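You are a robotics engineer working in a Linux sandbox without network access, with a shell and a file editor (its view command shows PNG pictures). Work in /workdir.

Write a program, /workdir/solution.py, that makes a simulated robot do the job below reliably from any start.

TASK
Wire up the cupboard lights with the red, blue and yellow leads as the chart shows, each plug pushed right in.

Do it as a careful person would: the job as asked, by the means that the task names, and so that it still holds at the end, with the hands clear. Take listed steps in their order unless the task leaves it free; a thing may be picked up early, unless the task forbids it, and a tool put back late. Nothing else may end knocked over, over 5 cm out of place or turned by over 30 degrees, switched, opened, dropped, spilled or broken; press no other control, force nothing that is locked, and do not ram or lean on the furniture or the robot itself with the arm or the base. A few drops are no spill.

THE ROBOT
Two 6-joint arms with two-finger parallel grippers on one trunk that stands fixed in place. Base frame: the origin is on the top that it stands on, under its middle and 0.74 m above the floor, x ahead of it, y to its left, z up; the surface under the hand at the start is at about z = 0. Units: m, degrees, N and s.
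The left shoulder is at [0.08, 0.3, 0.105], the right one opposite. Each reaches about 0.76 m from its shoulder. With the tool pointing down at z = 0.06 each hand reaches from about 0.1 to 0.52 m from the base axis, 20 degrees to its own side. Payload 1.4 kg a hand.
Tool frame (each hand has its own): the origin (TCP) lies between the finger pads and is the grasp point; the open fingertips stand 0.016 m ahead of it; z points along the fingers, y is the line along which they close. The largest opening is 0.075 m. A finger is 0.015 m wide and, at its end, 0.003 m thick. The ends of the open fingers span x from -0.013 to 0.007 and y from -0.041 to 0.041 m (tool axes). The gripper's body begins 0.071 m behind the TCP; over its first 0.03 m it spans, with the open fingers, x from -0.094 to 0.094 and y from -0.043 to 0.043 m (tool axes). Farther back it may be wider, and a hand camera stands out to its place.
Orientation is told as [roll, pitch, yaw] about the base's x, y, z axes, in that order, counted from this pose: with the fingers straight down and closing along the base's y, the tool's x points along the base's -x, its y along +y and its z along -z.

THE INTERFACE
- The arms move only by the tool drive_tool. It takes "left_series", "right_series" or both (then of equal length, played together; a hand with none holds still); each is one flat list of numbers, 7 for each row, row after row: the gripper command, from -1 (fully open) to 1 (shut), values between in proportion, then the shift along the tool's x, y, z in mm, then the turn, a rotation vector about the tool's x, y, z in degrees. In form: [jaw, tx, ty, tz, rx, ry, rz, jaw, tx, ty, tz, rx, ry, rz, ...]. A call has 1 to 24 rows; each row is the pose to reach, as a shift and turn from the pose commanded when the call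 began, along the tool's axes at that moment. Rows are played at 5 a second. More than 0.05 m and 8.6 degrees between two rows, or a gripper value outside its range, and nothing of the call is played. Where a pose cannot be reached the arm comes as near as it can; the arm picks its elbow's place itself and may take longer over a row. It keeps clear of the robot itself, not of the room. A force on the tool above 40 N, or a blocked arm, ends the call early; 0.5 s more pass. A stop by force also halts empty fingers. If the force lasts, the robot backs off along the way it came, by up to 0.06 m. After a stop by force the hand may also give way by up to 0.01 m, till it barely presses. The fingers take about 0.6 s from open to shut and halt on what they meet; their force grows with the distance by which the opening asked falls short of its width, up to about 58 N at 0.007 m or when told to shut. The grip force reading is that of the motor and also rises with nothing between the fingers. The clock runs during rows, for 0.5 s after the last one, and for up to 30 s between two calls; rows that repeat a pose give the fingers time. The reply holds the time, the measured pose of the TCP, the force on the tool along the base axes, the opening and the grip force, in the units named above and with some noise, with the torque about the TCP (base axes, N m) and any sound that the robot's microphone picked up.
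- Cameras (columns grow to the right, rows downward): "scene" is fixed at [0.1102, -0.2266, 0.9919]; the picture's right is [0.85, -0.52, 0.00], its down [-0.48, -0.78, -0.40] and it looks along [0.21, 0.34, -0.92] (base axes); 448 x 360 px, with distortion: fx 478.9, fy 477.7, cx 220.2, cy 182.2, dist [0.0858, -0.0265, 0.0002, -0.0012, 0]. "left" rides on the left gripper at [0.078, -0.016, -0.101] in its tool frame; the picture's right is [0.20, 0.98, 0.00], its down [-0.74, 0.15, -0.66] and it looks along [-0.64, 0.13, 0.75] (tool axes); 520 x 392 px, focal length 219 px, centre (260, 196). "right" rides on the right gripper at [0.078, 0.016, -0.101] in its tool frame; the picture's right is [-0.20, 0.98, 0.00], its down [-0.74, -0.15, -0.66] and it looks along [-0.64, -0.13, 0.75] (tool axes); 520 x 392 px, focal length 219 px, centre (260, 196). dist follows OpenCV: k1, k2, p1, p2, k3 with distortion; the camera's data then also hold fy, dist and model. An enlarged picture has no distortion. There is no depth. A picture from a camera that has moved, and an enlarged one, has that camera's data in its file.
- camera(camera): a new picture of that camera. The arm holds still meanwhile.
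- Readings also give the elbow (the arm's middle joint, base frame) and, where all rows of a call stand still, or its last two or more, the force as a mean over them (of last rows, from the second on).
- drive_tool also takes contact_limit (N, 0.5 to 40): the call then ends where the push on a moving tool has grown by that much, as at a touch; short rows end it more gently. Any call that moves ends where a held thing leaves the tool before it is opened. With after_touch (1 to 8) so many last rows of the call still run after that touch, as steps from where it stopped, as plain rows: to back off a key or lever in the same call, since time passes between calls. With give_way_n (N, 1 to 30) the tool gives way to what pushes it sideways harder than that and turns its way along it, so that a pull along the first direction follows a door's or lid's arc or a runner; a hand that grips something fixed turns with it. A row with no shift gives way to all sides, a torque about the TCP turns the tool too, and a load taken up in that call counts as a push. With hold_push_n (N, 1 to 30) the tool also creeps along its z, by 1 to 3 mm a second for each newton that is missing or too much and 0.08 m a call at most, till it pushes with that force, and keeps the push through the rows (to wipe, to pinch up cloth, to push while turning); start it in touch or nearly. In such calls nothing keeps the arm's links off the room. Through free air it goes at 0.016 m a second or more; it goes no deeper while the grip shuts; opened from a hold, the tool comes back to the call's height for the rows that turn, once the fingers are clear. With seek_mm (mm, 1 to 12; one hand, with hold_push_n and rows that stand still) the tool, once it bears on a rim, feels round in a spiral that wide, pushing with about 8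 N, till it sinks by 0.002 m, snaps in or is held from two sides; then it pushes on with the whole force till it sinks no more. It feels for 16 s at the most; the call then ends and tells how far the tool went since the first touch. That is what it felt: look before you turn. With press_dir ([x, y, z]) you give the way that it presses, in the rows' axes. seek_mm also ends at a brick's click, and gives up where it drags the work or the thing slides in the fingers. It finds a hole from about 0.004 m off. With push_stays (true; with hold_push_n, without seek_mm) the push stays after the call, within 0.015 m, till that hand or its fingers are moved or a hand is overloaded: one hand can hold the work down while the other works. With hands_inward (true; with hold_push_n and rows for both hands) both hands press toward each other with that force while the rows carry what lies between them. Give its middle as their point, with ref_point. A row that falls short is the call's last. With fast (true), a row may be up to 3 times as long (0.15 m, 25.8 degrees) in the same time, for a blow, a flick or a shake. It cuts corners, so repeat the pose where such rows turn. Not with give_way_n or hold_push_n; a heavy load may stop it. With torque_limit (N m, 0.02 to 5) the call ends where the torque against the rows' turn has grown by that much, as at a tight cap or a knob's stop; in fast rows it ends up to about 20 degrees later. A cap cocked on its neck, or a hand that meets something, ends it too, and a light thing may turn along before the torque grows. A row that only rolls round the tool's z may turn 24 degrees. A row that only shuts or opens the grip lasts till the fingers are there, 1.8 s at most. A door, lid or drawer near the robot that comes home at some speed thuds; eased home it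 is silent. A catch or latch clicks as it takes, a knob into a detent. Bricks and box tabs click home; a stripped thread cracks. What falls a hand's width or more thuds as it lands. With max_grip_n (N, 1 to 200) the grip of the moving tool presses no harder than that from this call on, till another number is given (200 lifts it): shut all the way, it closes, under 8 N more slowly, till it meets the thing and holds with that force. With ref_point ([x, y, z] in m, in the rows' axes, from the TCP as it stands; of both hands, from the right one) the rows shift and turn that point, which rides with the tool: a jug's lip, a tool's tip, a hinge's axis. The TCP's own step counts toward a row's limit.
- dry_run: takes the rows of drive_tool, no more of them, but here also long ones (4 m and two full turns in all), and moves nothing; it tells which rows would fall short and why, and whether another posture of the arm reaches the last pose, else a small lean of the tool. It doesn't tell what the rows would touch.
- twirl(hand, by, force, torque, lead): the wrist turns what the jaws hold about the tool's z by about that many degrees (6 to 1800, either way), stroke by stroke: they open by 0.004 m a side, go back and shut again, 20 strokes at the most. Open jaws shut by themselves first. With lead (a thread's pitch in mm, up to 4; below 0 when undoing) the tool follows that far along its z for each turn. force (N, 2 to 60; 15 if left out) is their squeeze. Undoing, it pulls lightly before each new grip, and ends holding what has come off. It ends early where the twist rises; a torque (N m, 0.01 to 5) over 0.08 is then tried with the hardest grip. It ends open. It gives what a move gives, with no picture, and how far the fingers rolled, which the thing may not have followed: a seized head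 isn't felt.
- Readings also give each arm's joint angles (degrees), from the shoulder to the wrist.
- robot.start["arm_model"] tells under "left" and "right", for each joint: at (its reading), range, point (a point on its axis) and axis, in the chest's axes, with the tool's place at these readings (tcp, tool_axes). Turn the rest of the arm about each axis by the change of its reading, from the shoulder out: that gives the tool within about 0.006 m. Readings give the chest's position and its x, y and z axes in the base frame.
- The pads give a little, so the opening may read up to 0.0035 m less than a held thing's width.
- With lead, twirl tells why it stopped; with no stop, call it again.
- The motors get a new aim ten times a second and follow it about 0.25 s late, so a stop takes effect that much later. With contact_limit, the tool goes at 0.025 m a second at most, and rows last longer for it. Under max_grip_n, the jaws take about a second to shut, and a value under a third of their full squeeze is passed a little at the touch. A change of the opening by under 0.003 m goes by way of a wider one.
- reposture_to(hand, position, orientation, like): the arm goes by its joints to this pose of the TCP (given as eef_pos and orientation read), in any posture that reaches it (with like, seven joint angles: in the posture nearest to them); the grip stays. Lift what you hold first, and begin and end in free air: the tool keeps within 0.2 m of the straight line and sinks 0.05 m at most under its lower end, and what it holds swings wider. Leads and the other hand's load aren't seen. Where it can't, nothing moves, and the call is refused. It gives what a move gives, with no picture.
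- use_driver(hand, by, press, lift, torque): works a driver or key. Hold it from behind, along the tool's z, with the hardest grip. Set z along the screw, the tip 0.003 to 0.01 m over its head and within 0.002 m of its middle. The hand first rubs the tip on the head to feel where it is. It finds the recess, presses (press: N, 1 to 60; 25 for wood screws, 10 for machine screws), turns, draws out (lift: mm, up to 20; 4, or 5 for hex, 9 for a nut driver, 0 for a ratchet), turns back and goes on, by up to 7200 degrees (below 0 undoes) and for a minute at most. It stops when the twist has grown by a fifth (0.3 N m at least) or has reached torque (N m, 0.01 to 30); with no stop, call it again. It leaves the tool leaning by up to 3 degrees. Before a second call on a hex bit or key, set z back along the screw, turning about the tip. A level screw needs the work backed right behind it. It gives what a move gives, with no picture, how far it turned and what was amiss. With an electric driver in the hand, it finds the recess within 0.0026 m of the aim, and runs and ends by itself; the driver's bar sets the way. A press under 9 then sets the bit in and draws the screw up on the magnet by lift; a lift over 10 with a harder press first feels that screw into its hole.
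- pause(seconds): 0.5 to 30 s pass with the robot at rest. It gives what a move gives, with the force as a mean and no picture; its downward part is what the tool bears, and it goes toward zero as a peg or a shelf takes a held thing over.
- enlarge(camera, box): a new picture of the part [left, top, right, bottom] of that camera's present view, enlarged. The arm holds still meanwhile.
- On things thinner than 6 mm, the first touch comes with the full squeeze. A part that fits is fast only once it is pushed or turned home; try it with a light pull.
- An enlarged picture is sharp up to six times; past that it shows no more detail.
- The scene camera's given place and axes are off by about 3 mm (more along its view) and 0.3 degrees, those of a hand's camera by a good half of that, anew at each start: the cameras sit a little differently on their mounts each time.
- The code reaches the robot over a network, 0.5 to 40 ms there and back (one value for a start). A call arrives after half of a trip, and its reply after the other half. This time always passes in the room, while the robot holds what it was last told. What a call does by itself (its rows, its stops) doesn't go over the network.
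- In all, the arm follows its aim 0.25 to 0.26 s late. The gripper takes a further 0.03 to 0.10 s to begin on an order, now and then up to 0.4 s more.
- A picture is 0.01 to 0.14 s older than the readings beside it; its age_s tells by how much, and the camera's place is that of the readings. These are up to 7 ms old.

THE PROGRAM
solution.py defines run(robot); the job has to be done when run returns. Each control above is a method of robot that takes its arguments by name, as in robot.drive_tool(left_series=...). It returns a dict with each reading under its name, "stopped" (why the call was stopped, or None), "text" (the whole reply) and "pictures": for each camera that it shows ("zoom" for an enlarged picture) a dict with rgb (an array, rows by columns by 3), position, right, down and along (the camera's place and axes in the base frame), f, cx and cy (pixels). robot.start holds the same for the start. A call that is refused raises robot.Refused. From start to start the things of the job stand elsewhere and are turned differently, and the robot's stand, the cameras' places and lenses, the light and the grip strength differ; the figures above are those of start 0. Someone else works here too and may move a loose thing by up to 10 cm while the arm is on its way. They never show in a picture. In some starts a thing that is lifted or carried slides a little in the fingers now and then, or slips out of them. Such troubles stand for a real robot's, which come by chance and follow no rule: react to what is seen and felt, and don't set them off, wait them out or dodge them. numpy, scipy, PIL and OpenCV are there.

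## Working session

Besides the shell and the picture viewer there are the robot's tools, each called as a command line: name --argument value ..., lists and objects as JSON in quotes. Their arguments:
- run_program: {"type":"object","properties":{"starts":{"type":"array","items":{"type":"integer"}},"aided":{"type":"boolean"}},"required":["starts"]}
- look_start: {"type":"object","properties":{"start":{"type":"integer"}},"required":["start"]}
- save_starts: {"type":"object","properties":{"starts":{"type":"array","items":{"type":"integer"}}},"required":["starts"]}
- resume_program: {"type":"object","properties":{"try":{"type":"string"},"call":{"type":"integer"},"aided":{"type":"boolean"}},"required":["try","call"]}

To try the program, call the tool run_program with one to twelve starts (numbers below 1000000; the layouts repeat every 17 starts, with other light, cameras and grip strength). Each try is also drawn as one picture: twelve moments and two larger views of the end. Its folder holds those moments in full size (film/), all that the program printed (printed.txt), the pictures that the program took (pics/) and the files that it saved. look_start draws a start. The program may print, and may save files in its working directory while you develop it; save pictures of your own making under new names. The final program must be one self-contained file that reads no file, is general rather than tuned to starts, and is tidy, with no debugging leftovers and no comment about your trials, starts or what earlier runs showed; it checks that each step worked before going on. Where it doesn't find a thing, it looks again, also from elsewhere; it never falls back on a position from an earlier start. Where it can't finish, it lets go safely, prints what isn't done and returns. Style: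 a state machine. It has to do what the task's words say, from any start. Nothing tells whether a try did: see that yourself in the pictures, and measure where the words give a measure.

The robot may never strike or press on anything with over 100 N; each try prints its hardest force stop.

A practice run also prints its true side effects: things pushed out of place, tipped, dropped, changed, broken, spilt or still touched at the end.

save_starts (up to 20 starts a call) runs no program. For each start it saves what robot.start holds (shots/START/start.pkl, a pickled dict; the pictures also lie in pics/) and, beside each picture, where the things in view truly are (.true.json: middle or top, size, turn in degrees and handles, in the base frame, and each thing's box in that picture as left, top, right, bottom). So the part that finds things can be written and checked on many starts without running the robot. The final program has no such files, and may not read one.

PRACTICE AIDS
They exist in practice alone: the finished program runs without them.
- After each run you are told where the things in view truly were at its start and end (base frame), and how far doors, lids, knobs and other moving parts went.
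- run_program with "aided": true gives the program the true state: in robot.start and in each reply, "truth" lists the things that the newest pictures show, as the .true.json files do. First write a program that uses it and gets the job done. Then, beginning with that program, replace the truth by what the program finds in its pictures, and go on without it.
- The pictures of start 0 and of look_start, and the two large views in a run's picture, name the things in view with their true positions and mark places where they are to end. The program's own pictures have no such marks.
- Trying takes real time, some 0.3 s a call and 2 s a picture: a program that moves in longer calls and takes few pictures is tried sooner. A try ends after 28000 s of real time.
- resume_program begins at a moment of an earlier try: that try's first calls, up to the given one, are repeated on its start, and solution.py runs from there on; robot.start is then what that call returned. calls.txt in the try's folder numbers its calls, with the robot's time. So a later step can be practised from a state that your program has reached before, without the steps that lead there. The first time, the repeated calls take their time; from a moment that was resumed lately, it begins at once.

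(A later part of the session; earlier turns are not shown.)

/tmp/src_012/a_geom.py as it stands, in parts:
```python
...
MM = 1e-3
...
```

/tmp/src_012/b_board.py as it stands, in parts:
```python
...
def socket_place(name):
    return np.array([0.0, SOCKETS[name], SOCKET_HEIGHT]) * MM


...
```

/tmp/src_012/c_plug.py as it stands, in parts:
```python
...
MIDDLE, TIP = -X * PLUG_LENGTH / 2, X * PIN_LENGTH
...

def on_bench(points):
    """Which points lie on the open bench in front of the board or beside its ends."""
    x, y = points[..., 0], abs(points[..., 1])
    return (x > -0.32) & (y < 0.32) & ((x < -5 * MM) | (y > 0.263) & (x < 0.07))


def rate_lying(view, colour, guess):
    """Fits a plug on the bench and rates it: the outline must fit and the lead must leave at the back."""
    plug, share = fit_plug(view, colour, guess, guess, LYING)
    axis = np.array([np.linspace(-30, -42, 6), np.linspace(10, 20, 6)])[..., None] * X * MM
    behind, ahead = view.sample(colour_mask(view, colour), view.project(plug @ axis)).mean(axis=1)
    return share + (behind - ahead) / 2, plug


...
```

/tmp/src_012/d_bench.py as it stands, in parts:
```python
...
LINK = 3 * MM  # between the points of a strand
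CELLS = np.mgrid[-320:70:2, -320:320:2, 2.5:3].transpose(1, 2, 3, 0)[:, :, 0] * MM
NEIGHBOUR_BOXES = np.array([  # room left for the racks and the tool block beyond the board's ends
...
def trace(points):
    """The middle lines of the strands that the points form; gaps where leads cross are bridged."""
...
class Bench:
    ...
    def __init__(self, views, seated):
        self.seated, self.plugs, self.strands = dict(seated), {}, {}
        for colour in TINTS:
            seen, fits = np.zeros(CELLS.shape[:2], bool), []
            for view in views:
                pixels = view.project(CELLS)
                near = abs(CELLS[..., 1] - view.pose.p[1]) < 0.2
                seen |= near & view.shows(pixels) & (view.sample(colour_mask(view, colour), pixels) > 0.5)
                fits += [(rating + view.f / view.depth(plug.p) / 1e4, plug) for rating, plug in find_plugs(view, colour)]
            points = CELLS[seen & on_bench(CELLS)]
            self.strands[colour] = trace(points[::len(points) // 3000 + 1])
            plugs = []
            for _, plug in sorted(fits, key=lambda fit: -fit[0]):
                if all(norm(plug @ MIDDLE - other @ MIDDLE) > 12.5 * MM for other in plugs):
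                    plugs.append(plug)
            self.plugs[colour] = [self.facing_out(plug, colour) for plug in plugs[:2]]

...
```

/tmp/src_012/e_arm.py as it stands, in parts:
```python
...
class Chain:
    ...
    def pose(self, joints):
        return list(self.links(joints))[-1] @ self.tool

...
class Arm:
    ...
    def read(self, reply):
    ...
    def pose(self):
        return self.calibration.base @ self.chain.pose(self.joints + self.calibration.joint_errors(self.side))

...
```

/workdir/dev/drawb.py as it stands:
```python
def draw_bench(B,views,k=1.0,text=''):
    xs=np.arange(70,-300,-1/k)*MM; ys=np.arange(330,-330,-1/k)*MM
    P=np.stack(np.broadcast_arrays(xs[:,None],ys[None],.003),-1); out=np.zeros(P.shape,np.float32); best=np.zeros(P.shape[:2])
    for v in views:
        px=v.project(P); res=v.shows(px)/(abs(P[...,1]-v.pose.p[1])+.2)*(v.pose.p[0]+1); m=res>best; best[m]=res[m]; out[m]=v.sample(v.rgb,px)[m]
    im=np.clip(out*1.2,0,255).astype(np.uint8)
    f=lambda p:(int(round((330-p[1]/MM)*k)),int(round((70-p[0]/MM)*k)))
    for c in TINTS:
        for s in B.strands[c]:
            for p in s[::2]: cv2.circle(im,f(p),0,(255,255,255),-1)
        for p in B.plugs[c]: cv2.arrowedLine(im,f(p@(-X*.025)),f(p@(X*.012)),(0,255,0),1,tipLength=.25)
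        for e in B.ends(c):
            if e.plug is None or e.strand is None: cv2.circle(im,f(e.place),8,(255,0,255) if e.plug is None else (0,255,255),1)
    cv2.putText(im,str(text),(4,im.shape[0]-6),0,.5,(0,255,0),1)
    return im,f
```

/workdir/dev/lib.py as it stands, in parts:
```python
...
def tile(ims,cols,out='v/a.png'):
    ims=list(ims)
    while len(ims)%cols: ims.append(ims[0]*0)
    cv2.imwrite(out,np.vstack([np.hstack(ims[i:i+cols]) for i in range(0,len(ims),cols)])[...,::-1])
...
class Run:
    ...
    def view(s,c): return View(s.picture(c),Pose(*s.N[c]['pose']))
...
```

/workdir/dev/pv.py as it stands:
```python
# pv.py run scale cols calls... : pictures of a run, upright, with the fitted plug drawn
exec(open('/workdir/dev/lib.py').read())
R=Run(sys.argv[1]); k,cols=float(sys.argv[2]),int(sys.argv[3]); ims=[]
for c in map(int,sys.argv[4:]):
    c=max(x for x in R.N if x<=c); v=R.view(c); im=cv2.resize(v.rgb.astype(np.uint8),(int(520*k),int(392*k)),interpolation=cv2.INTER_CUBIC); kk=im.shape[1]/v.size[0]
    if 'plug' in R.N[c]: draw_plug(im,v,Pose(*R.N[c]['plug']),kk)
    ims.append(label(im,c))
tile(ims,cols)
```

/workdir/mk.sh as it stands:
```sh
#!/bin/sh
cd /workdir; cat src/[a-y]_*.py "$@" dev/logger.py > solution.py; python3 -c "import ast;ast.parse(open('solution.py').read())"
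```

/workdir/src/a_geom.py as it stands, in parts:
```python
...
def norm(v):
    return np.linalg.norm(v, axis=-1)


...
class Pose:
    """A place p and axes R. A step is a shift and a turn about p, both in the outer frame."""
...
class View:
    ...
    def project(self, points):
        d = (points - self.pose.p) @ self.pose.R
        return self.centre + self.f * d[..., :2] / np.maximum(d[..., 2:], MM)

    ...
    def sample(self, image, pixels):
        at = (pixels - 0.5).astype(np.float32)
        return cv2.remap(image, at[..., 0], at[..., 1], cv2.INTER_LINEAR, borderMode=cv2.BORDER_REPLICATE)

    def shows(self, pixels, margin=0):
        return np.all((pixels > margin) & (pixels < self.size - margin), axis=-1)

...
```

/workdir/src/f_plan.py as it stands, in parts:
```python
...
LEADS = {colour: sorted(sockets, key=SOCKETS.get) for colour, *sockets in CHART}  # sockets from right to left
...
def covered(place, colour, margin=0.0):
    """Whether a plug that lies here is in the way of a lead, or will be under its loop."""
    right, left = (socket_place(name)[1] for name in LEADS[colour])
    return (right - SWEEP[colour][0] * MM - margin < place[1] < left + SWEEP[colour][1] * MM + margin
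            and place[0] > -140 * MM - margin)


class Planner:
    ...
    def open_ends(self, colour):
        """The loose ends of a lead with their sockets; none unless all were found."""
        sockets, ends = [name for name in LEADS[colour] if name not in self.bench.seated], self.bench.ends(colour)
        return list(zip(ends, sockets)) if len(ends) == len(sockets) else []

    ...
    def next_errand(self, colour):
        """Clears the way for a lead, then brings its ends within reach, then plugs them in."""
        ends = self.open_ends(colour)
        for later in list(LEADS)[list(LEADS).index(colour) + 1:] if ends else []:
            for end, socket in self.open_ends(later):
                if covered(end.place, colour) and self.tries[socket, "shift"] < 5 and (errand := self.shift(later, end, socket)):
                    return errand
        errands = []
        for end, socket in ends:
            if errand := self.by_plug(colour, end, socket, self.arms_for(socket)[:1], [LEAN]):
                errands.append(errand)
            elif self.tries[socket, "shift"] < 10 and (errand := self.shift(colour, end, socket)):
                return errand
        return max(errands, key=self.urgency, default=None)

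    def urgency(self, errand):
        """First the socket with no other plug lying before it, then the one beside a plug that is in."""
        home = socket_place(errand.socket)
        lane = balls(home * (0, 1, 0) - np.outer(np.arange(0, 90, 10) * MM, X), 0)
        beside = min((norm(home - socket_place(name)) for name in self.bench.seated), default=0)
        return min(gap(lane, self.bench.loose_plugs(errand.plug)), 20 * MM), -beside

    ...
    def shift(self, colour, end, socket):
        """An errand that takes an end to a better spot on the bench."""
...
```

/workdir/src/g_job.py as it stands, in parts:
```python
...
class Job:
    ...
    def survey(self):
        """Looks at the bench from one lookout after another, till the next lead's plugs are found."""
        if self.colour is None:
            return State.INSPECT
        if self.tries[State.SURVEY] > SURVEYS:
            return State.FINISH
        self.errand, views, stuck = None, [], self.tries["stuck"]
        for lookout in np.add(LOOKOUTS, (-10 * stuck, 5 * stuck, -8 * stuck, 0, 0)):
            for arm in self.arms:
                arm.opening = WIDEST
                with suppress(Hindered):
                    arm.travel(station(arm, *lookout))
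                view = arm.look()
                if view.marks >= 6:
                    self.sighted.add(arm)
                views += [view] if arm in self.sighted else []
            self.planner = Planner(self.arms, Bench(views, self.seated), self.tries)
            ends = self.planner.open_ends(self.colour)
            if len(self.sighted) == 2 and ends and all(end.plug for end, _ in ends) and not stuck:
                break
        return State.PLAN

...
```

View /workdir/v/a.png

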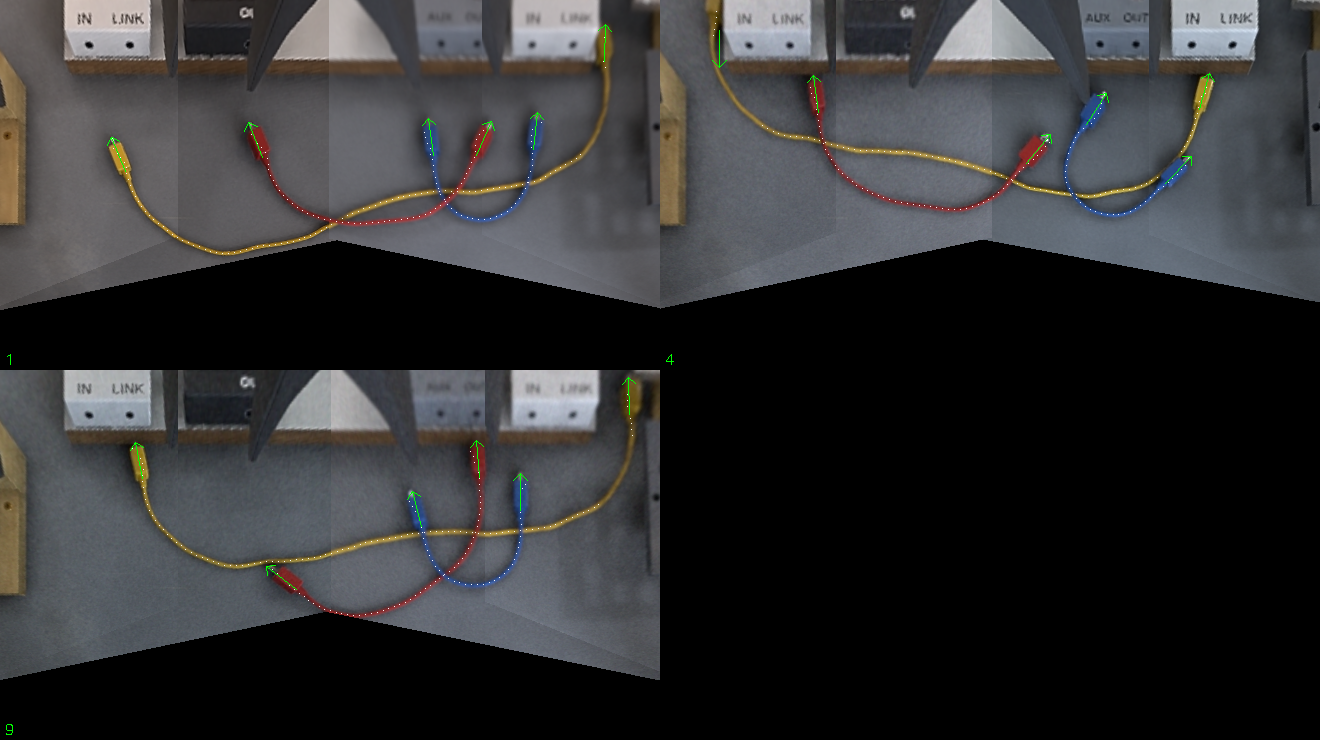

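```bash
cd /workdir && cat > dev/ed.py <<'E'
class F:
    def __init__(s,p): s.p='/workdir/'+p; s.s=open(s.p).read()
    def __enter__(s): return s
    def __exit__(s,t,*a):
        if t is None: open(s.p,'w').write(s.s)
    def rep(s,a,b):
        assert s.s.count(a)==1,(s.s.count(a),a); s.s=s.s.replace(a,b)
    def between(s,a,b,new):
        i=s.s.index(a); j=s.s.index(b,i); s.s=s.s[:i]+new+s.s[j:]
E
python3 - <<'E'
exec(open('/workdir/dev/ed.py').read())
with F('src/c_plug.py') as f:
    f.between('def on_bench','def rate_lying','''def on_bench(points):
    """Which points lie on the open bench in front of the board."""
    return (points[..., 0] > -0.32) & (points[..., 0] < -5 * MM) & (abs(points[..., 1]) < 0.32)


''')
with F('src/d_bench.py') as f:
    f.rep("np.mgrid[-320:70:2,","np.mgrid[-320:-5:2,"); f.rep("CELLS[seen & on_bench(CELLS)]","CELLS[seen]")
with F('src/f_plan.py') as f:
    f.between('        for later in list(LEADS)','        errands = []','''        for later in list(LEADS)[list(LEADS).index(colour) + 1:] if ends else []:
            for end, socket in self.in_the_way(later, colour):
                if self.tries[socket, "shift"] < 5 and (errand := self.shift(later, end, socket)):
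                    return errand
''')
    f.rep('    def urgency(self','''    def in_the_way(self, later, colour):
        """The ends of a later lead that must give way to this one. Of a short lead, the far end goes first."""
        ends = self.open_ends(later)
        near = [end.place for end, _ in ends if covered(end.place, colour)]
        return [(end, socket) for end, socket in ends if covered(end.place, colour)
                or end.place[1] > socket_place(socket)[1] + 15 * MM and any(norm(end.place - place) < 0.14 for place in near)]

    def urgency(self''')
with F('src/g_job.py') as f:
    f.rep('''            ends = self.planner.open_ends(self.colour)
            if len(self.sighted) == 2 and ends and all(end.plug for end, _ in ends) and not stuck:''','''            plugs = sum(end.plug is not None for colour in LEADS for end, _ in self.planner.open_ends(colour))
            if len(self.sighted) == 2 and plugs + len(self.seated) == 2 * len(LEADS) and not stuck:''')
    f.rep("till the next lead's plugs are found","till all loose plugs are found")
E
python3 dev/tplan.py
```

```text
0 bR32>(-61,-198,0) bR32>(-85,-138,0) rR28 rL32 yR32>(-157,-234,0) bR32 bR32 yR32 yL32 0.4s 24
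1 bR32>(-45,-126,0) rR28 rL32 yRpinch51/18>(-157,-240,0) bR32 bR32 yR32 yL32 0.3s 29
2 bR32>(-61,-144,0) rR32 rL32 yRpinch84/18>(-189,-252,-22) bR32 bR32 yR32 yL32 0.5s 31
3 bR32>(-61,-198,0) bR32>(-45,-132,0) rR32 rL32 yR32>(-157,-234,0) bR32 bR32 yRpinch41/18>(-61,-234,0) yR32 yL21 0.4s 27
4 bRpinch52/18>(-109,-204,0) bR32>(-61,-144,0) rR32 rL32 yR32>(-157,-234,0) bR32 bR32 yLpinch60/18>(-52,228,0) yL21U>(-61,234,0) yR32 yL32 0.6s 50
5 bR32>(-61,-198,0) bL32>(-157,-60,0) rR21 rL32 yR32>(-157,-234,0) bR32 bR32 yR32 yL32 1.7s 20
6 bR32>(-61,-144,0) rR32 rL32 yRpinch120/18>(-157,-210,22) bR32 bR32 yR32 yL32 0.7s 25
7 bR32>(-93,-126,-22) rRpinch59/18>(-61,-84,0) rR32 rL32 yR32>(-157,-240,0) bR32 bR32 yLpinch40/18>(-61,234,0) yR32 yL32 0.5s 40
8 bR32>(-45,-138,0) rR32U>(-61,-78,0) rR32 rL32 yR32>(-157,-222,0) bR32 bR32 yLpinch60/18>(-61,234,0) yR32 yL28 0.4s 26
9 bR32>(-52,-126,0) rRpinch41/18>(-45,-84,0) rR32 rL32 yRpinch72/18>(-157,-240,0) bR32 bR32 yR32 yL32 0.4s 28
10 bR32>(-61,-198,0) bR32>(-61,-138,0) rR32 rL32 yRpinch94/18>(-157,-222,22) bR32 bR32 yR32 yL32 0.5s 24
11 bR32>(-61,-144,0) rRpinch50/18>(-52,-78,0) rLpinch66/18>(-61,90,0) rR32 rL32 yRpinch94/18>(-157,-222,22) bR32 bR28 yR32 yL32 0.6s 28
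12 bR32>(-61,-198,0) bR32>(-69,-138,0) rR32 rL32 yR32>(-157,-234,0) bR32 bR32 yLpinch87/18>(-61,234,0) yR32 yL32 0.4s 22
13 bR32>(-61,-186,0) bR32>(-52,-126,0) rR32 rL32 yR28>(-157,-228,0) bR32 bR32 yLpinch120/18>(-61,234,0) yR32 yL32 0.5s 28
14 bR32>(-52,-132,0) rR32 rL32 yRpinch120/18>(-189,-246,22) bR32 bR32 yR32 yL32 0.5s 33
15 bR32>(-61,-144,0) rR32U>(-61,-78,0) rR32 rL32 yRpinch121/18>(-189,-240,45) bR32 bR32 yR32 yL32 1.0s 28
16 bR32>(-45,-132,0) rR32 rL32 bR32 bR32 yR32 yL32 0.2s 18
```

```bash
cd /workdir && ./mk.sh && cat > dev/ov.sh <<'E'
#!/bin/sh
# overview of runs
for r in "$@"; do echo "== $r"; grep -E "ERRAND|RECOVER|HINDER|REFUSED|SHORT|stopped|-> AIM|SOCKET" $r/trace.txt | grep -v -E "CARRY -> AIM|STATE RECOVER -> SURVEY" | sed -e 's/  */ /g' -e 's/\.[0-9]* / /g' -e 's/ *6\.[0-9]*\]/]/g' -e 's/pinch None tail 0 //' -e 's/spot None//' -e 's/pitch -15 //' -e 's/F \[.*gap/gap/' -e 's/; the commanded.*//' | cut -c1-170; done
E
chmod +x dev/ov.sh
```

```text
(no output)
```

run_program --starts '[0,1,2,3,4,5]' --aided true

```text
start 0: the program ran to its end; ended at 385 s after 409 calls; force stops 0; side effects: none; picture: runs/014_start0/film.png
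truly, at the start (base frame, m): red link lead middle [0.28, 0.033, 0.003]; red plug middle [0.332, 0.148, 0.007], turned -128.0 degrees; red plug middle [0.347, -0.076, 0.007], turned 162.0 degrees; blue link lead middle [0.248, -0.019, 0.005]; blue plug middle [0.319, 0.006, 0.007], turned 162.0 degrees; blue plug middle [0.28, -0.089, 0.007], turned 50.0 degrees; yellow link lead middle [0.2, 0.052, 0.002]; yellow plug middle [0.249, 0.312, 0.007], turned -137.0 degrees; yellow plug middle [0.333, -0.174, 0.007], turned 161.0 degrees; steel face plate middle [0.472, -0.297, 0.04], turned -92.0 degrees; orange cross screwdriver middle [0.341, 0.395, 0.093], turned 0.0 degrees; grid frame middle [0.297, -0.297, 0.04], turned -88.0 degrees; brown fuse carrier middle [0.457, -0.421, 0.016], turned -90.0 degrees; red fuse carrier middle [0.457, -0.465, 0.016], turned -90.0 degrees; brown fuse carrier middle [0.513, -0.465, 0.016], turned -90.0 degrees; white fuse module middle [0.302, -0.528, 0.018], turned -85.0 degrees
truly, at the end (base frame, m): red link lead middle [0.292, 0.066, 0.024]; red plug middle [0.362, 0.151, 0.031], turned -119.0 degrees; red plug middle [0.362, -0.017, 0.031], turned 120.0 degrees; blue link lead middle [0.301, -0.107, 0.028]; blue plug middle [0.361, -0.081, 0.032], turned 144.0 degrees; blue plug middle [0.362, -0.135, 0.032], turned 128.0 degrees; yellow link lead middle [0.255, 0.062, 0.01]; yellow plug middle [0.362, 0.298, 0.031], turned -101.0 degrees; yellow plug middle [0.362, -0.171, 0.031], turned 123.0 degrees; orange cross screwdriver middle [0.341, 0.395, 0.093], turned 0.0 degrees; hinge screw middle [0.28, 0.395, 0.018], turned 0.0 degrees; grid frame middle [0.297, -0.297, 0.04], turned -88.0 degrees; steel face plate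 middle [0.472, -0.297, 0.04], turned -92.0 degrees; brown fuse carrier middle [0.457, -0.421, 0.016], turned -90.0 degrees; red fuse carrier middle [0.513, -0.421, 0.016], turned -90.0 degrees; red fuse carrier middle [0.457, -0.465, 0.016], turned -90.0 degrees
All six plugs are pushed right in.

start 1: the program ran to its end; ended at 501 s after 750 calls; force stops 0; side effects: none; picture: runs/014_start1/film.png
truly, at the start (base frame, m): red link lead middle [0.24, 0.025, 0.006]; red plug middle [0.301, -0.087, 0.007], turned 155.0 degrees; blue link lead middle [0.248, -0.089, 0.005]; blue plug middle [0.301, -0.037, 0.007], turned -173.0 degrees; blue plug middle [0.308, -0.14, 0.007], turned 173.0 degrees; yellow link lead middle [0.25, 0.011, 0.002]; yellow plug middle [0.284, 0.274, 0.007], turned -114.0 degrees; yellow plug middle [0.396, -0.206, 0.007], turned 143.0 degrees; steel face plate middle [0.472, -0.297, 0.04], turned -92.0 degrees; orange cross screwdriver middle [0.341, 0.395, 0.093], turned 0.0 degrees; grid frame middle [0.297, -0.297, 0.04], turned -88.0 degrees; brown fuse carrier middle [0.457, -0.421, 0.016], turned -90.0 degrees; red fuse carrier middle [0.513, -0.421, 0.016], turned -90.0 degrees; red fuse carrier middle [0.457, -0.465, 0.016], turned -90.0 degrees; brown fuse carrier middle [0.513, -0.465, 0.016], turned -90.0 degrees; white fuse module middle [0.302, -0.528, 0.018], turned -85.0 degrees
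truly, at the end (base frame, m): red link lead middle [0.292, 0.066, 0.025]; red plug middle [0.362, 0.151, 0.032], turned -117.0 degrees; red plug middle [0.361, -0.017, 0.032], turned 149.0 degrees; blue link lead middle [0.302, -0.107, 0.027]; blue plug middle [0.362, -0.081, 0.031], turned 143.0 degrees; blue plug middle [0.362, -0.135, 0.031], turned 111.0 degrees; yellow link lead middle [0.255, 0.062, 0.01]; yellow plug middle [0.362, 0.298, 0.031], turned -94.0 degrees; yellow plug middle [0.361, -0.171, 0.032], turned 157.0 degrees; orange cross screwdriver middle [0.341, 0.395, 0.093], turned 0.0 degrees; grid frame middle [0.297, -0.297, 0.04], turned -88.0 degrees; hinge screw middle [0.28, 0.395, 0.018], turned 0.0 degrees; steel face plate middle [0.472, -0.297, 0.04], turned -92.0 degrees; brown fuse carrier middle [0.457, -0.421, 0.016], turned -90.0 degrees; red fuse carrier middle [0.513, -0.421, 0.016], turned -90.0 degrees; red fuse carrier middle [0.457, -0.465, 0.016], turned -90.0 degrees
All six plugs are pushed right in.

start 2: the program ran to its end; ended at 369 s after 409 calls; force stops 0; side effects: none; picture: runs/014_start2/film.png
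truly, at the start (base frame, m): red link lead middle [0.232, 0.146, 0.003]; red plug middle [0.311, 0.245, 0.007], turned -149.0 degrees; red plug middle [0.271, 0.024, 0.007], turned 133.0 degrees; blue link lead middle [0.225, -0.092, 0.003]; blue plug middle [0.282, -0.043, 0.007], turned -143.0 degrees; blue plug middle [0.281, -0.145, 0.007], turned 137.0 degrees; yellow link lead middle [0.217, 0.05, 0.002]; yellow plug middle [0.334, 0.288, 0.007], turned -153.0 degrees; steel face plate middle [0.472, -0.297, 0.04], turned -92.0 degrees; orange cross screwdriver middle [0.341, 0.395, 0.093], turned 0.0 degrees; grid frame middle [0.297, -0.297, 0.04], turned -88.0 degrees; brown fuse carrier middle [0.457, -0.421, 0.016], turned -90.0 degrees; red fuse carrier middle [0.457, -0.465, 0.016], turned -90.0 degrees; brown fuse carrier middle [0.513, -0.465, 0.016], turned -90.0 degrees; wiring chart middle [0.63, 0.12, 0.133], turned -94.0 degrees; appliance switch leaflet middle [0.664, -0.5, 0.133], turned -90.0 degrees
truly, at the end (base frame, m): red link lead middle [0.292, 0.066, 0.025]; red plug middle [0.362, 0.151, 0.032], turned -125.0 degrees; red plug middle [0.361, -0.017, 0.032], turned 142.0 degrees; blue link lead middle [0.302, -0.107, 0.027]; blue plug middle [0.362, -0.081, 0.031], turned 126.0 degrees; blue plug middle [0.362, -0.135, 0.031], turned 122.0 degrees; yellow link lead middle [0.255, 0.061, 0.011]; yellow plug middle [0.362, 0.298, 0.031], turned -113.0 degrees; yellow plug middle [0.362, -0.171, 0.032], turned 136.0 degrees; orange cross screwdriver middle [0.341, 0.395, 0.093], turned 0.0 degrees; grid frame middle [0.297, -0.297, 0.04], turned -88.0 degrees; hinge screw middle [0.28, 0.395, 0.018], turned 0.0 degrees; steel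 face plate middle [0.472, -0.297, 0.04], turned -92.0 degrees; brown fuse carrier middle [0.457, -0.421, 0.016], turned -90.0 degrees; red fuse carrier middle [0.513, -0.421, 0.016], turned -90.0 degrees; red fuse carrier middle [0.457, -0.465, 0.016], turned -90.0 degrees
All six plugs are pushed right in.

start 3: the program ran to its end; ended at 419 s after 431 calls; force stops 1, the hardest at 40 N; side effects: none; picture: runs/014_start3/film.png
truly, at the start (base frame, m): red link lead middle [0.207, 0.022, 0.003]; red plug middle [0.246, 0.142, 0.007], turned -148.0 degrees; red plug middle [0.285, -0.079, 0.007], turned 147.0 degrees; blue link lead middle [0.269, 0.006, 0.003]; blue plug middle [0.313, 0.067, 0.007], turned -130.0 degrees; blue plug middle [0.335, -0.034, 0.007], turned 150.0 degrees; yellow link lead middle [0.194, 0.085, 0.002]; yellow plug middle [0.32, 0.318, 0.007], turned -149.0 degrees; yellow plug middle [0.253, -0.171, 0.007], turned 137.0 degrees; steel face plate middle [0.472, -0.297, 0.04], turned -92.0 degrees; orange cross screwdriver middle [0.341, 0.395, 0.093], turned 0.0 degrees; grid frame middle [0.297, -0.297, 0.04], turned -88.0 degrees; brown fuse carrier middle [0.457, -0.421, 0.016], turned -90.0 degrees; red fuse carrier middle [0.457, -0.465, 0.016], turned -90.0 degrees; brown fuse carrier middle [0.513, -0.465, 0.016], turned -90.0 degrees; white fuse module middle [0.302, -0.528, 0.018], turned -85.0 degrees
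truly, at the end (base frame, m): red link lead middle [0.308, 0.045, 0.027]; red plug middle [0.362, 0.151, 0.031], turned -88.0 degrees; red plug middle [0.362, -0.017, 0.031], turned 91.0 degrees; blue link lead middle [0.312, -0.076, 0.025]; blue plug middle [0.347, -0.078, 0.008], turned -136.0 degrees; blue plug middle [0.362, -0.134, 0.031], turned 102.0 degrees; yellow link lead middle [0.183, 0.081, 0.002]; yellow plug middle [0.32, 0.317, 0.007], turned 175.0 degrees; yellow plug middle [0.216, -0.174, 0.007], turned 136.0 degrees; orange cross screwdriver middle [0.341, 0.395, 0.093], turned 0.0 degrees; hinge screw middle [0.28, 0.395, 0.018], turned 0.0 degrees; hinge screw middle [0.24, 0.395, 0.018], turned 0.0 degrees; grid frame middle [0.297, -0.297, 0.04], turned -88.0 degrees; steel face plate middle [0.472, -0.297, 0.04], turned -92.0 degrees; brown fuse carrier middle [0.457, -0.421, 0.016], turned -90.0 degrees; red fuse carrier middle [0.513, -0.421, 0.016], turned -90.0 degrees
Not done: blue lead in switch OUT, yellow lead in light B LINK, yellow lead in light A IN

start 4: the program ran to its end; ended at 1193 s after 1153 calls; force stops 0; side effects: none; picture: runs/014_start4/film.png
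truly, at the start (base frame, m): red link lead middle [0.26, 0.144, 0.003]; red plug middle [0.344, 0.238, 0.007], turned -173.0 degrees; red plug middle [0.291, 0.02, 0.007], turned 140.0 degrees; blue link lead middle [0.257, -0.044, 0.005]; blue plug middle [0.331, -0.039, 0.007], turned 157.0 degrees; blue plug middle [0.271, -0.119, 0.007], turned 88.0 degrees; yellow link lead middle [0.298, 0.111, 0.002]; yellow plug middle [0.436, 0.337, 0.007], turned -148.0 degrees; yellow plug middle [0.347, -0.148, 0.007], turned -122.0 degrees; steel face plate middle [0.472, -0.297, 0.04], turned -92.0 degrees; orange cross screwdriver middle [0.341, 0.395, 0.093], turned 0.0 degrees; grid frame middle [0.297, -0.297, 0.04], turned -88.0 degrees; brown fuse carrier middle [0.457, -0.421, 0.016], turned -90.0 degrees; red fuse carrier middle [0.457, -0.465, 0.016], turned -90.0 degrees; brown fuse carrier middle [0.513, -0.465, 0.016], turned -90.0 degrees; wiring chart middle [0.605, 0.13, 0.133], turned -89.0 degrees
truly, at the end (base frame, m): red link lead middle [0.292, 0.066, 0.025]; red plug middle [0.362, 0.151, 0.032], turned -131.0 degrees; red plug middle [0.361, -0.017, 0.032], turned 132.0 degrees; blue link lead middle [0.303, -0.123, 0.023]; blue plug middle [0.36, -0.082, 0.03], turned -77.0 degrees; blue plug middle [0.312, -0.117, 0.009], turned 102.0 degrees; yellow link lead middle [0.266, 0.12, 0.003]; yellow plug middle [0.397, 0.339, 0.007], turned -133.0 degrees; yellow plug middle [0.311, -0.133, 0.011], turned -168.0 degrees; orange cross screwdriver middle [0.341, 0.395, 0.093], turned 0.0 degrees; grid frame middle [0.297, -0.297, 0.04], turned -88.0 degrees; hinge screw middle [0.28, 0.395, 0.018], turned 0.0 degrees; hinge screw middle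 [0.24, 0.395, 0.018], turned 0.0 degrees; steel face plate middle [0.472, -0.297, 0.04], turned -92.0 degrees; brown fuse carrier middle [0.457, -0.421, 0.016], turned -90.0 degrees; red fuse carrier middle [0.457, -0.465, 0.016], turned -90.0 degrees
Not done: blue lead in light B IN, yellow lead in light B LINK, yellow lead in light A IN

start 5: the program ran to its end; ended at 384 s after 403 calls; force stops 0; side effects: none; picture: runs/014_start5/film.png
truly, at the start (base frame, m): red link lead middle [0.201, 0.147, 0.003]; red plug middle [0.281, 0.244, 0.007], turned -151.0 degrees; red plug middle [0.238, 0.024, 0.007], turned 135.0 degrees; blue link lead middle [0.265, 0.072, 0.003]; blue plug middle [0.331, 0.107, 0.007], turned -160.0 degrees; blue plug middle [0.307, 0.007, 0.007], turned 128.0 degrees; yellow link lead middle [0.19, 0.059, 0.002]; yellow plug middle [0.243, 0.319, 0.007], turned -138.0 degrees; yellow plug middle [0.32, -0.169, 0.007], turned 161.0 degrees; steel face plate middle [0.472, -0.297, 0.04], turned -92.0 degrees; orange cross screwdriver middle [0.341, 0.395, 0.093], turned 0.0 degrees; grid frame middle [0.297, -0.297, 0.04], turned -88.0 degrees; brown fuse carrier middle [0.457, -0.421, 0.016], turned -90.0 degrees; red fuse carrier middle [0.457, -0.465, 0.016], turned -90.0 degrees; brown fuse carrier middle [0.513, -0.465, 0.016], turned -90.0 degrees; appliance switch leaflet middle [0.664, -0.5, 0.133], turned -90.0 degrees
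truly, at the end (base frame, m): red link lead middle [0.291, 0.066, 0.026]; red plug middle [0.361, 0.151, 0.032], turned -157.0 degrees; red plug middle [0.361, -0.017, 0.032], turned 167.0 degrees; blue link lead middle [0.302, -0.107, 0.027]; blue plug middle [0.362, -0.081, 0.031], turned 110.0 degrees; blue plug middle [0.362, -0.135, 0.031], turned 148.0 degrees; yellow link lead middle [0.255, 0.062, 0.01]; yellow plug middle [0.362, 0.298, 0.031], turned -90.0 degrees; yellow plug middle [0.362, -0.171, 0.031], turned 124.0 degrees; orange cross screwdriver middle [0.341, 0.395, 0.093], turned 0.0 degrees; grid frame middle [0.297, -0.297, 0.04], turned -88.0 degrees; hinge screw middle [0.28, 0.395, 0.018], turned 0.0 degrees; steel face plate middle [0.472, -0.297, 0.04], turned -92.0 degrees; brown fuse carrier middle [0.457, -0.421, 0.016], turned -90.0 degrees; red fuse carrier middle [0.513, -0.421, 0.016], turned -90.0 degrees; red fuse carrier middle [0.457, -0.465, 0.016], turned -90.0 degrees
All six plugs are pushed right in.
```

```bash
cd /workdir; dev/ov.sh runs/014_start[01235]
```

```text
== runs/014_start0
7 ERRAND blue light B IN right plug [ -84 -160] h-31 open 32 spot [ -48 -198] h0
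37 ERRAND blue switch OUT right plug [-60 -86] h19 open 24 spot [ -56 -144] h0
58 ERRAND red switch IN right plug [ -15 -145] h-22 open 28 
104 ERRAND red driver OUT left plug [-31 86] h7 open 32 
152 ERRAND yellow light B LINK right plug [ -28 -236] h6 open 32 spot [-144 -234] h0
173 ERRAND blue switch OUT right plug [ -59 -147] h-2 open 32 
219 ERRAND blue light B IN right plug [ -22 -236] h-9 open 32 
272 ERRAND yellow light A IN left plug [-112 251] h14 open 18 pitch 0 pinch [-150 244 0 ] h15 tail 40 spot [-48 234] h0
290 ERRAND yellow light B LINK right plug [-148 -238] h1 open 32 
336 ERRAND yellow light A IN left plug [-47 240] h3 open 32 
== runs/014_start1
29 ERRAND blue switch OUT right plug [-60 -99] h6 open 32 spot [ -32 -126] h0
58 ERRAND red switch IN right plug [ -64 -158] h-22 open 32 
112 ERRAND red driver OUT left plug [-63 74] h4 open 32 
306 ERRAND yellow light B LINK right plug [ 30 -277] h-3 open 18 pitch 0 pinch [ -90 -240 0 ] h-73 tail 127 spot [-172 -129] h46
314 drive r [ -91 -241 0.8] [ -0 0 -72.8] gap 3 stopped in row 2 (right hand): the held thing left the tool
316 drive r [ -90 -241 11.9] [ 0 0 -72.9] gap 3 stopped in row 3 (right hand): the held thing left the tool
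316 STATE LAY_LEAD -> HINDERED
432 ERRAND yellow light B LINK right plug [ 31 -279] h2 open 18 pitch 0 pinch [ -91 -241 0 ] h-81 tail 129 spot [-164 -123] h46
451 ERRAND blue switch OUT right plug [ -36 -123] h-18 open 32 
477 STATE AIM -> AIM
492 STATE AIM -> AIM
527 ERRAND blue light B IN right plug [ -26 -243] h-15 open 32 
580 ERRAND yellow light B LINK right plug [-149 -215] h19 open 32 
606 STATE AIM -> AIM
621 STATE AIM -> AIM
636 STATE AIM -> AIM
673 ERRAND yellow light A IN left plug [-77 214] h9 open 32 
== runs/014_start2
7 ERRAND blue switch OUT right plug [ -80 -105] h5 open 32 spot [ -48 -144] h0
28 ERRAND red switch IN right plug [-93 -47] h-37 open 32 
54 STATE AIM -> AIM
91 ERRAND red driver OUT left plug [-68 145] h45 open 32 
159 ERRAND yellow light B LINK right plug [ -77 -269] h-9 open 18 pitch 0 pinch [-157 -243 0 ] h-24 tail 85 spot [-176 -180] h0
182 ERRAND blue switch OUT right plug [ -50 -145] h-6 open 32 
233 ERRAND blue light B IN right plug [ -48 -256] h-30 open 28 
287 ERRAND yellow light B LINK right plug [-180 -173] h17 open 32 
336 ERRAND yellow light A IN left plug [-27 224] h-0 open 32 
== runs/014_start3
7 ERRAND blue light B IN right plug [-26 -96] h4 open 32 spot [ -48 -198] h0
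36 ERRAND blue switch OUT right plug [-81 -67] h35 open 32 spot [ -32 -132] h0
58 ERRAND red switch IN right plug [ -76 -145] h-16 open 18 pitch 0 pinch [-124 -130 0 ] h-34 tail 50 spot [-48 -84] h0
68 drive r [-124 -131 11 ] [ -0 -0 -34.] gap 2 stopped in row 3 (right hand): the held thing left the tool
68 STATE LAY_LEAD -> HINDERED
76 ERRAND red switch IN right plug [ -96 -168] h-51 open 28 
86 STATE TAKE_PLUG -> RECOVER
94 ERRAND red switch IN right plug [ -89 -171] h-53 open 32 
105 drive r [ -76 -145 44.4] [ 5 -15 -57.7] gap 12 stopped in row 8 (right hand): the force on the tool passed its limit at 40 N (the readings are from after the stop)
105 STATE CARRY -> HINDERED
108 STATE RECOVER -> LAY_PLUG
142 ERRAND red switch IN right plug [-30 -94] h-2 open 18 pitch 0 pinch [-94 -93 0 ] h-8 tail 64 spot [-56 -60] h0
160 ERRAND red driver OUT left plug [-112 82] h27 open 32 
172 STATE TAKE_PLUG -> RECOVER
180 ERRAND red driver OUT left plug [-123 99] h36 open 32 
230 ERRAND red switch IN right plug [-31 -94] h-8 open 32 
282 ERRAND yellow light B LINK right plug [-108 -238] h-12 open 32 spot [-144 -234] h0
302 ERRAND blue light B IN right plug [ -31 -157] h-47 open 32 
332 STATE AIM -> AIM
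362 STATE LET_GO -> TAKE_IN_SOCKET
368 STATE TAKE_IN_SOCKET -> PUSH
391 ERRAND None
403 ERRAND None
415 ERRAND None
427 ERRAND None
== runs/014_start5
7 ERRAND blue light B IN right plug [-56 -61] h-22 open 32 spot [ -48 -198] h0
29 ERRAND blue switch OUT right plug [-81 -67] h33 open 32 spot [ -48 -138] h0
50 ERRAND red switch IN right plug [-126 -47] h-38 open 32 
96 ERRAND red driver OUT left plug [-91 150] h56 open 32 
144 ERRAND yellow light B LINK right plug [ -41 -231] h5 open 28 spot [-144 -234] h0
165 ERRAND blue switch OUT right plug [ -49 -136] h-1 open 32 
211 ERRAND blue light B IN right plug [ -16 -235] h-6 open 32 
266 ERRAND yellow light A IN left plug [-118 257] h13 open 18 pitch 0 pinch [-156 250 0 ] h28 tail 40 spot [-48 234] h0
284 ERRAND yellow light B LINK right plug [-147 -235] h3 open 32 
332 ERRAND yellow light A IN left plug [-49 248] h12 open 32 
```

```bash
cd /workdir && dev/ov.sh runs/014_start4 | head -70
```

```text
== runs/014_start4
31 ERRAND blue light B IN right plug [ -94 -192] h-45 open 32 spot [ -80 -204] h0
41 STATE TAKE_PLUG -> RECOVER
58 ERRAND blue switch OUT right plug [ -32 -110] h-32 open 32 spot [ -40 -126] h0
87 ERRAND red switch IN right plug [-73 -52] h-40 open 32 
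141 ERRAND red driver OUT left plug [-43 143] h38 open 28 
197 ERRAND yellow light B LINK right plug [ -13 -212] h-12 open 32 spot [-144 -228] h0
226 ERRAND blue switch OUT right plug [ -94 -126] h-6 open 32 
298 ERRAND yellow light B LINK right plug [ -95 -279] h-52 open 18 pitch 0 pinch [-115 -134 0 ] h79 tail 146 spot [-153 -232] h-23
329 ERRAND yellow light B LINK right plug [-123 -240] h-62 open 18 pitch 0 pinch [-161 -173 0 ] h-27 tail 77 spot [-144 -234] h0
339 drive r [-200 -218 31.3] [-0 -0 15.6] gap 1 stopped in row 15 (right hand): the held thing left the tool
339 STATE LAY_LEAD -> HINDERED
356 ERRAND yellow light B LINK right plug [ -91 -236] h-41 open 28 pitch 8 spot [-144 -228] h0
394 ERRAND yellow light B LINK right plug [-111 -225] h-2 open 18 pitch 0 pinch [-158 -174 0 ] h-55 tail 70 spot [-144 -234] h0
398 STATE TAKE_LEAD -> RECOVER
419 ERRAND yellow light B LINK right plug [-111 -225] h-2 open 18 pitch 0 pinch [-158 -176 0 ] h-57 tail 68 spot [-144 -234] h0
443 ERRAND None
460 ERRAND blue light B IN right plug [ -95 -163] h30 open 21 pitch 8 spot [ -48 -204] h0
502 ERRAND blue light B IN right plug [ -61 -196] h20 open 18 pitch 0 pinch [-111 -177 0 ] h37 tail 54 spot [ -32 -204] h0
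526 ERRAND None
539 ERRAND blue light B IN right plug [ -44 -159] h32 open 24 
547 STATE TAKE_PLUG -> RECOVER
561 ERRAND None
573 ERRAND None
586 ERRAND blue light B IN right plug [ -44 -157] h33 open 32 
617 STATE AIM -> AIM
621 STATE AIM -> RECOVER
631 STATE RECOVER -> LAY_PLUG
635 drive r [ -75 -200 22.3] [ 2 -16 -2.8] gap 23 SHORT clock: 637.5
635 STATE LAY_PLUG -> HINDERED
649 ERRAND None
661 ERRAND None
674 ERRAND blue light B IN right plug [ -63 -180] h18 open 24 
689 STATE TAKE_PLUG -> RECOVER
704 ERRAND blue light B IN right plug [ -47 -177] h14 open 24 
712 STATE TAKE_PLUG -> RECOVER
727 ERRAND blue light B IN right plug [ -48 -175] h15 open 21 
735 STATE TAKE_PLUG -> RECOVER
749 ERRAND None
762 ERRAND blue light B IN right plug [ -48 -179] h14 open 32 
768 STATE TAKE_PLUG -> RECOVER
783 ERRAND blue light B IN right plug [ -46 -180] h15 open 21 
787 STATE TAKE_PLUG -> RECOVER
802 ERRAND blue light B IN right plug [ -46 -180] h14 open 21 
806 STATE TAKE_PLUG -> RECOVER
820 ERRAND None
833 ERRAND blue light B IN right plug [ -46 -180] h16 open 32 
837 STATE TAKE_PLUG -> RECOVER
851 ERRAND None
864 ERRAND blue light B IN right plug [ -46 -180] h14 open 32 
868 STATE TAKE_PLUG -> RECOVER
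883 ERRAND blue light B IN right plug [ -46 -180] h13 open 24 
889 STATE TAKE_PLUG -> RECOVER
903 ERRAND None
916 ERRAND blue light B IN right plug [ -46 -180] h13 open 24 
920 STATE TAKE_PLUG -> RECOVER
934 ERRAND None
947 ERRAND blue light B IN right plug [ -46 -180] h13 open 21 
951 STATE TAKE_PLUG -> RECOVER
965 ERRAND None
978 ERRAND blue light B IN right plug [ -46 -180] h12 open 24 
982 STATE TAKE_PLUG -> RECOVER
996 ERRAND None
1008 ERRAND None
1021 ERRAND blue light B IN right plug [ -46 -180] h15 open 32 
1026 STATE TAKE_PLUG -> RECOVER
1041 ERRAND blue light B IN right plug [ -47 -180] h13 open 21 
1047 STATE TAKE_PLUG -> RECOVER
1061 ERRAND None
1073 ERRAND None
```

```bash
cd /workdir && python3 dev/pv.py 014_start3 0.75 4 7 36 58 76 94 104 109 142 180 230 302 391
```

```text
(no output)
```

View /workdir/v/a.png

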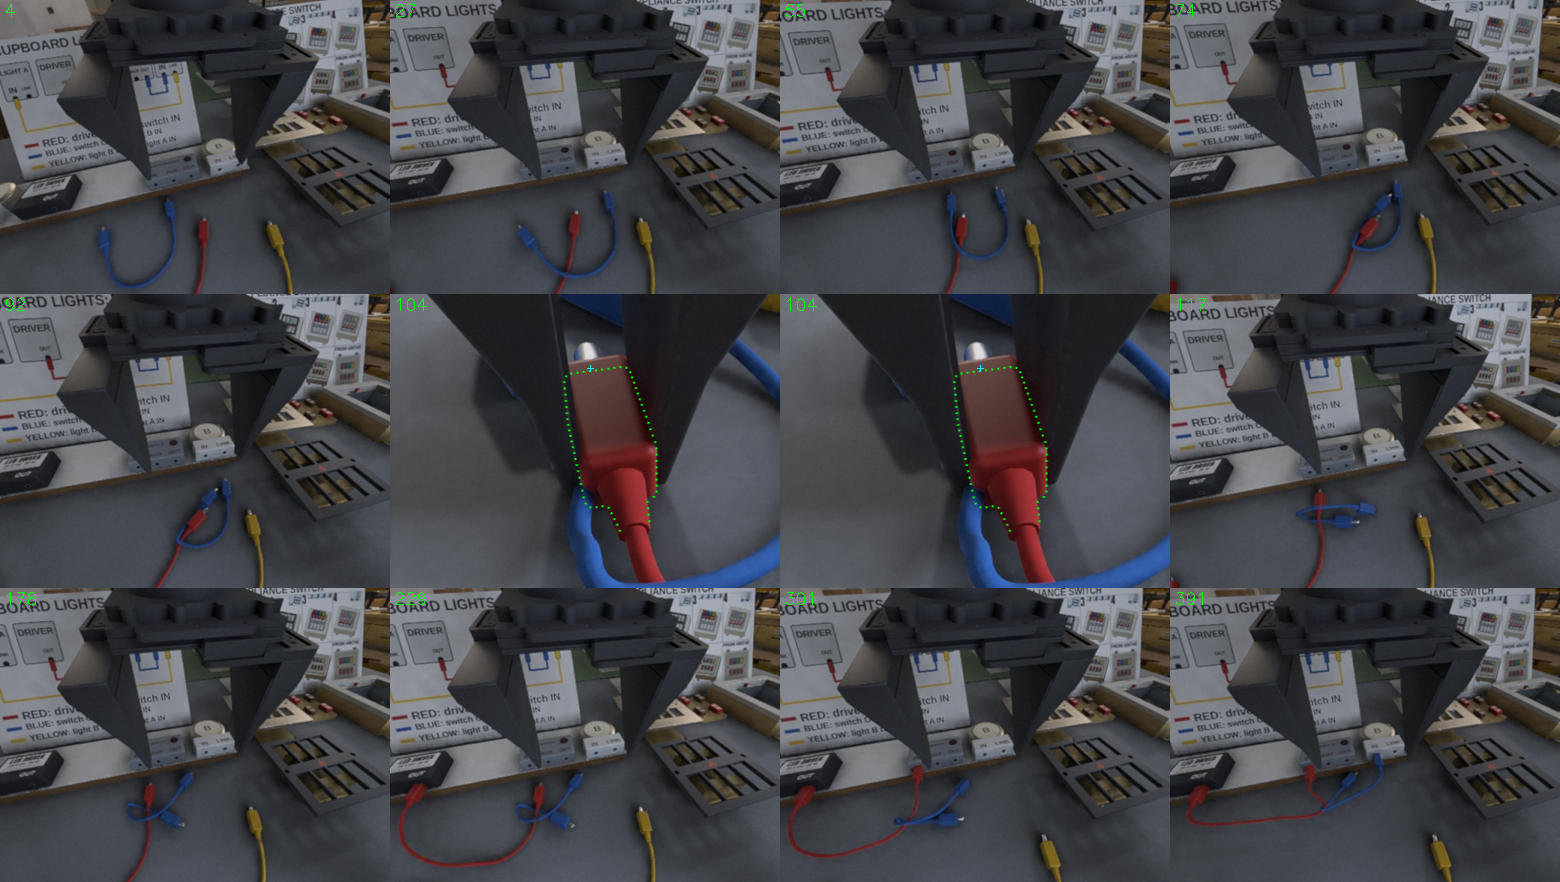

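```bash
cd /workdir && python3 - <<'E'
s=open('dev/pv.py').read()
open('dev/sv.py','w').write('''# sv.py run cols [from to]: the first right/left survey view before each errand, cropped to the bench
exec(open('/workdir/dev/lib.py').read()); exec(open('/workdir/dev/drawb.py').read())
R=Run(sys.argv[1]); cols=int(sys.argv[2]); lo,hi=(int(sys.argv[3]),int(sys.argv[4])) if len(sys.argv)>3 else (0,9999); ims=[]; last=0
k=float(sys.argv[5]) if len(sys.argv)>5 else .8
for n in R.notes:
    if 'errand' not in n: continue
    cs=[c for c in R.N if last<c<=n['call'] and R.N[c]['pose'][0][2]>.2 and R.log[c][0]=='camera']; last=n['call']
    if not(lo<=n['call']<=hi) or not cs: continue
    cs=[c for c in cs if c>=cs[-1]-12][:2]
    xs=np.arange(40,-230,-1/k)*MM; ys=np.arange(300,-320,-1/k)*MM
    P=np.stack(np.broadcast_arrays(xs[:,None],ys[None],.005),-1); out=np.zeros(P.shape,np.float32); best=np.zeros(P.shape[:2])
    for c in cs:
        v=R.view(c); px=v.project(P); res=v.shows(px)/(abs(P[...,1]-v.pose.p[1])+.2); m=res>best; best[m]=res[m]; out[m]=v.sample(v.rgb,px)[m]
    im=np.clip(out*1.3,0,255).astype(np.uint8); f=lambda p:(int(round((300-p[1]/MM)*k)),int(round((40-p[0]/MM)*k)))
    e=n['errand']
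    if e:
        cv2.circle(im,f(e['src']),4,(0,255,0),1)
        if e['spot']: sp=Pose(*e['spot']); cv2.arrowedLine(im,f(sp@(-X*.025)),f(sp@TIP),(255,0,255),1)
    cv2.putText(im,str(n['call']),(4,im.shape[0]-6),0,.5,(0,255,0),1); ims.append(im)
tile(ims,cols)
''')
E
python3 dev/sv.py 014_start4 3 0 600
```

```text
(no output)
```

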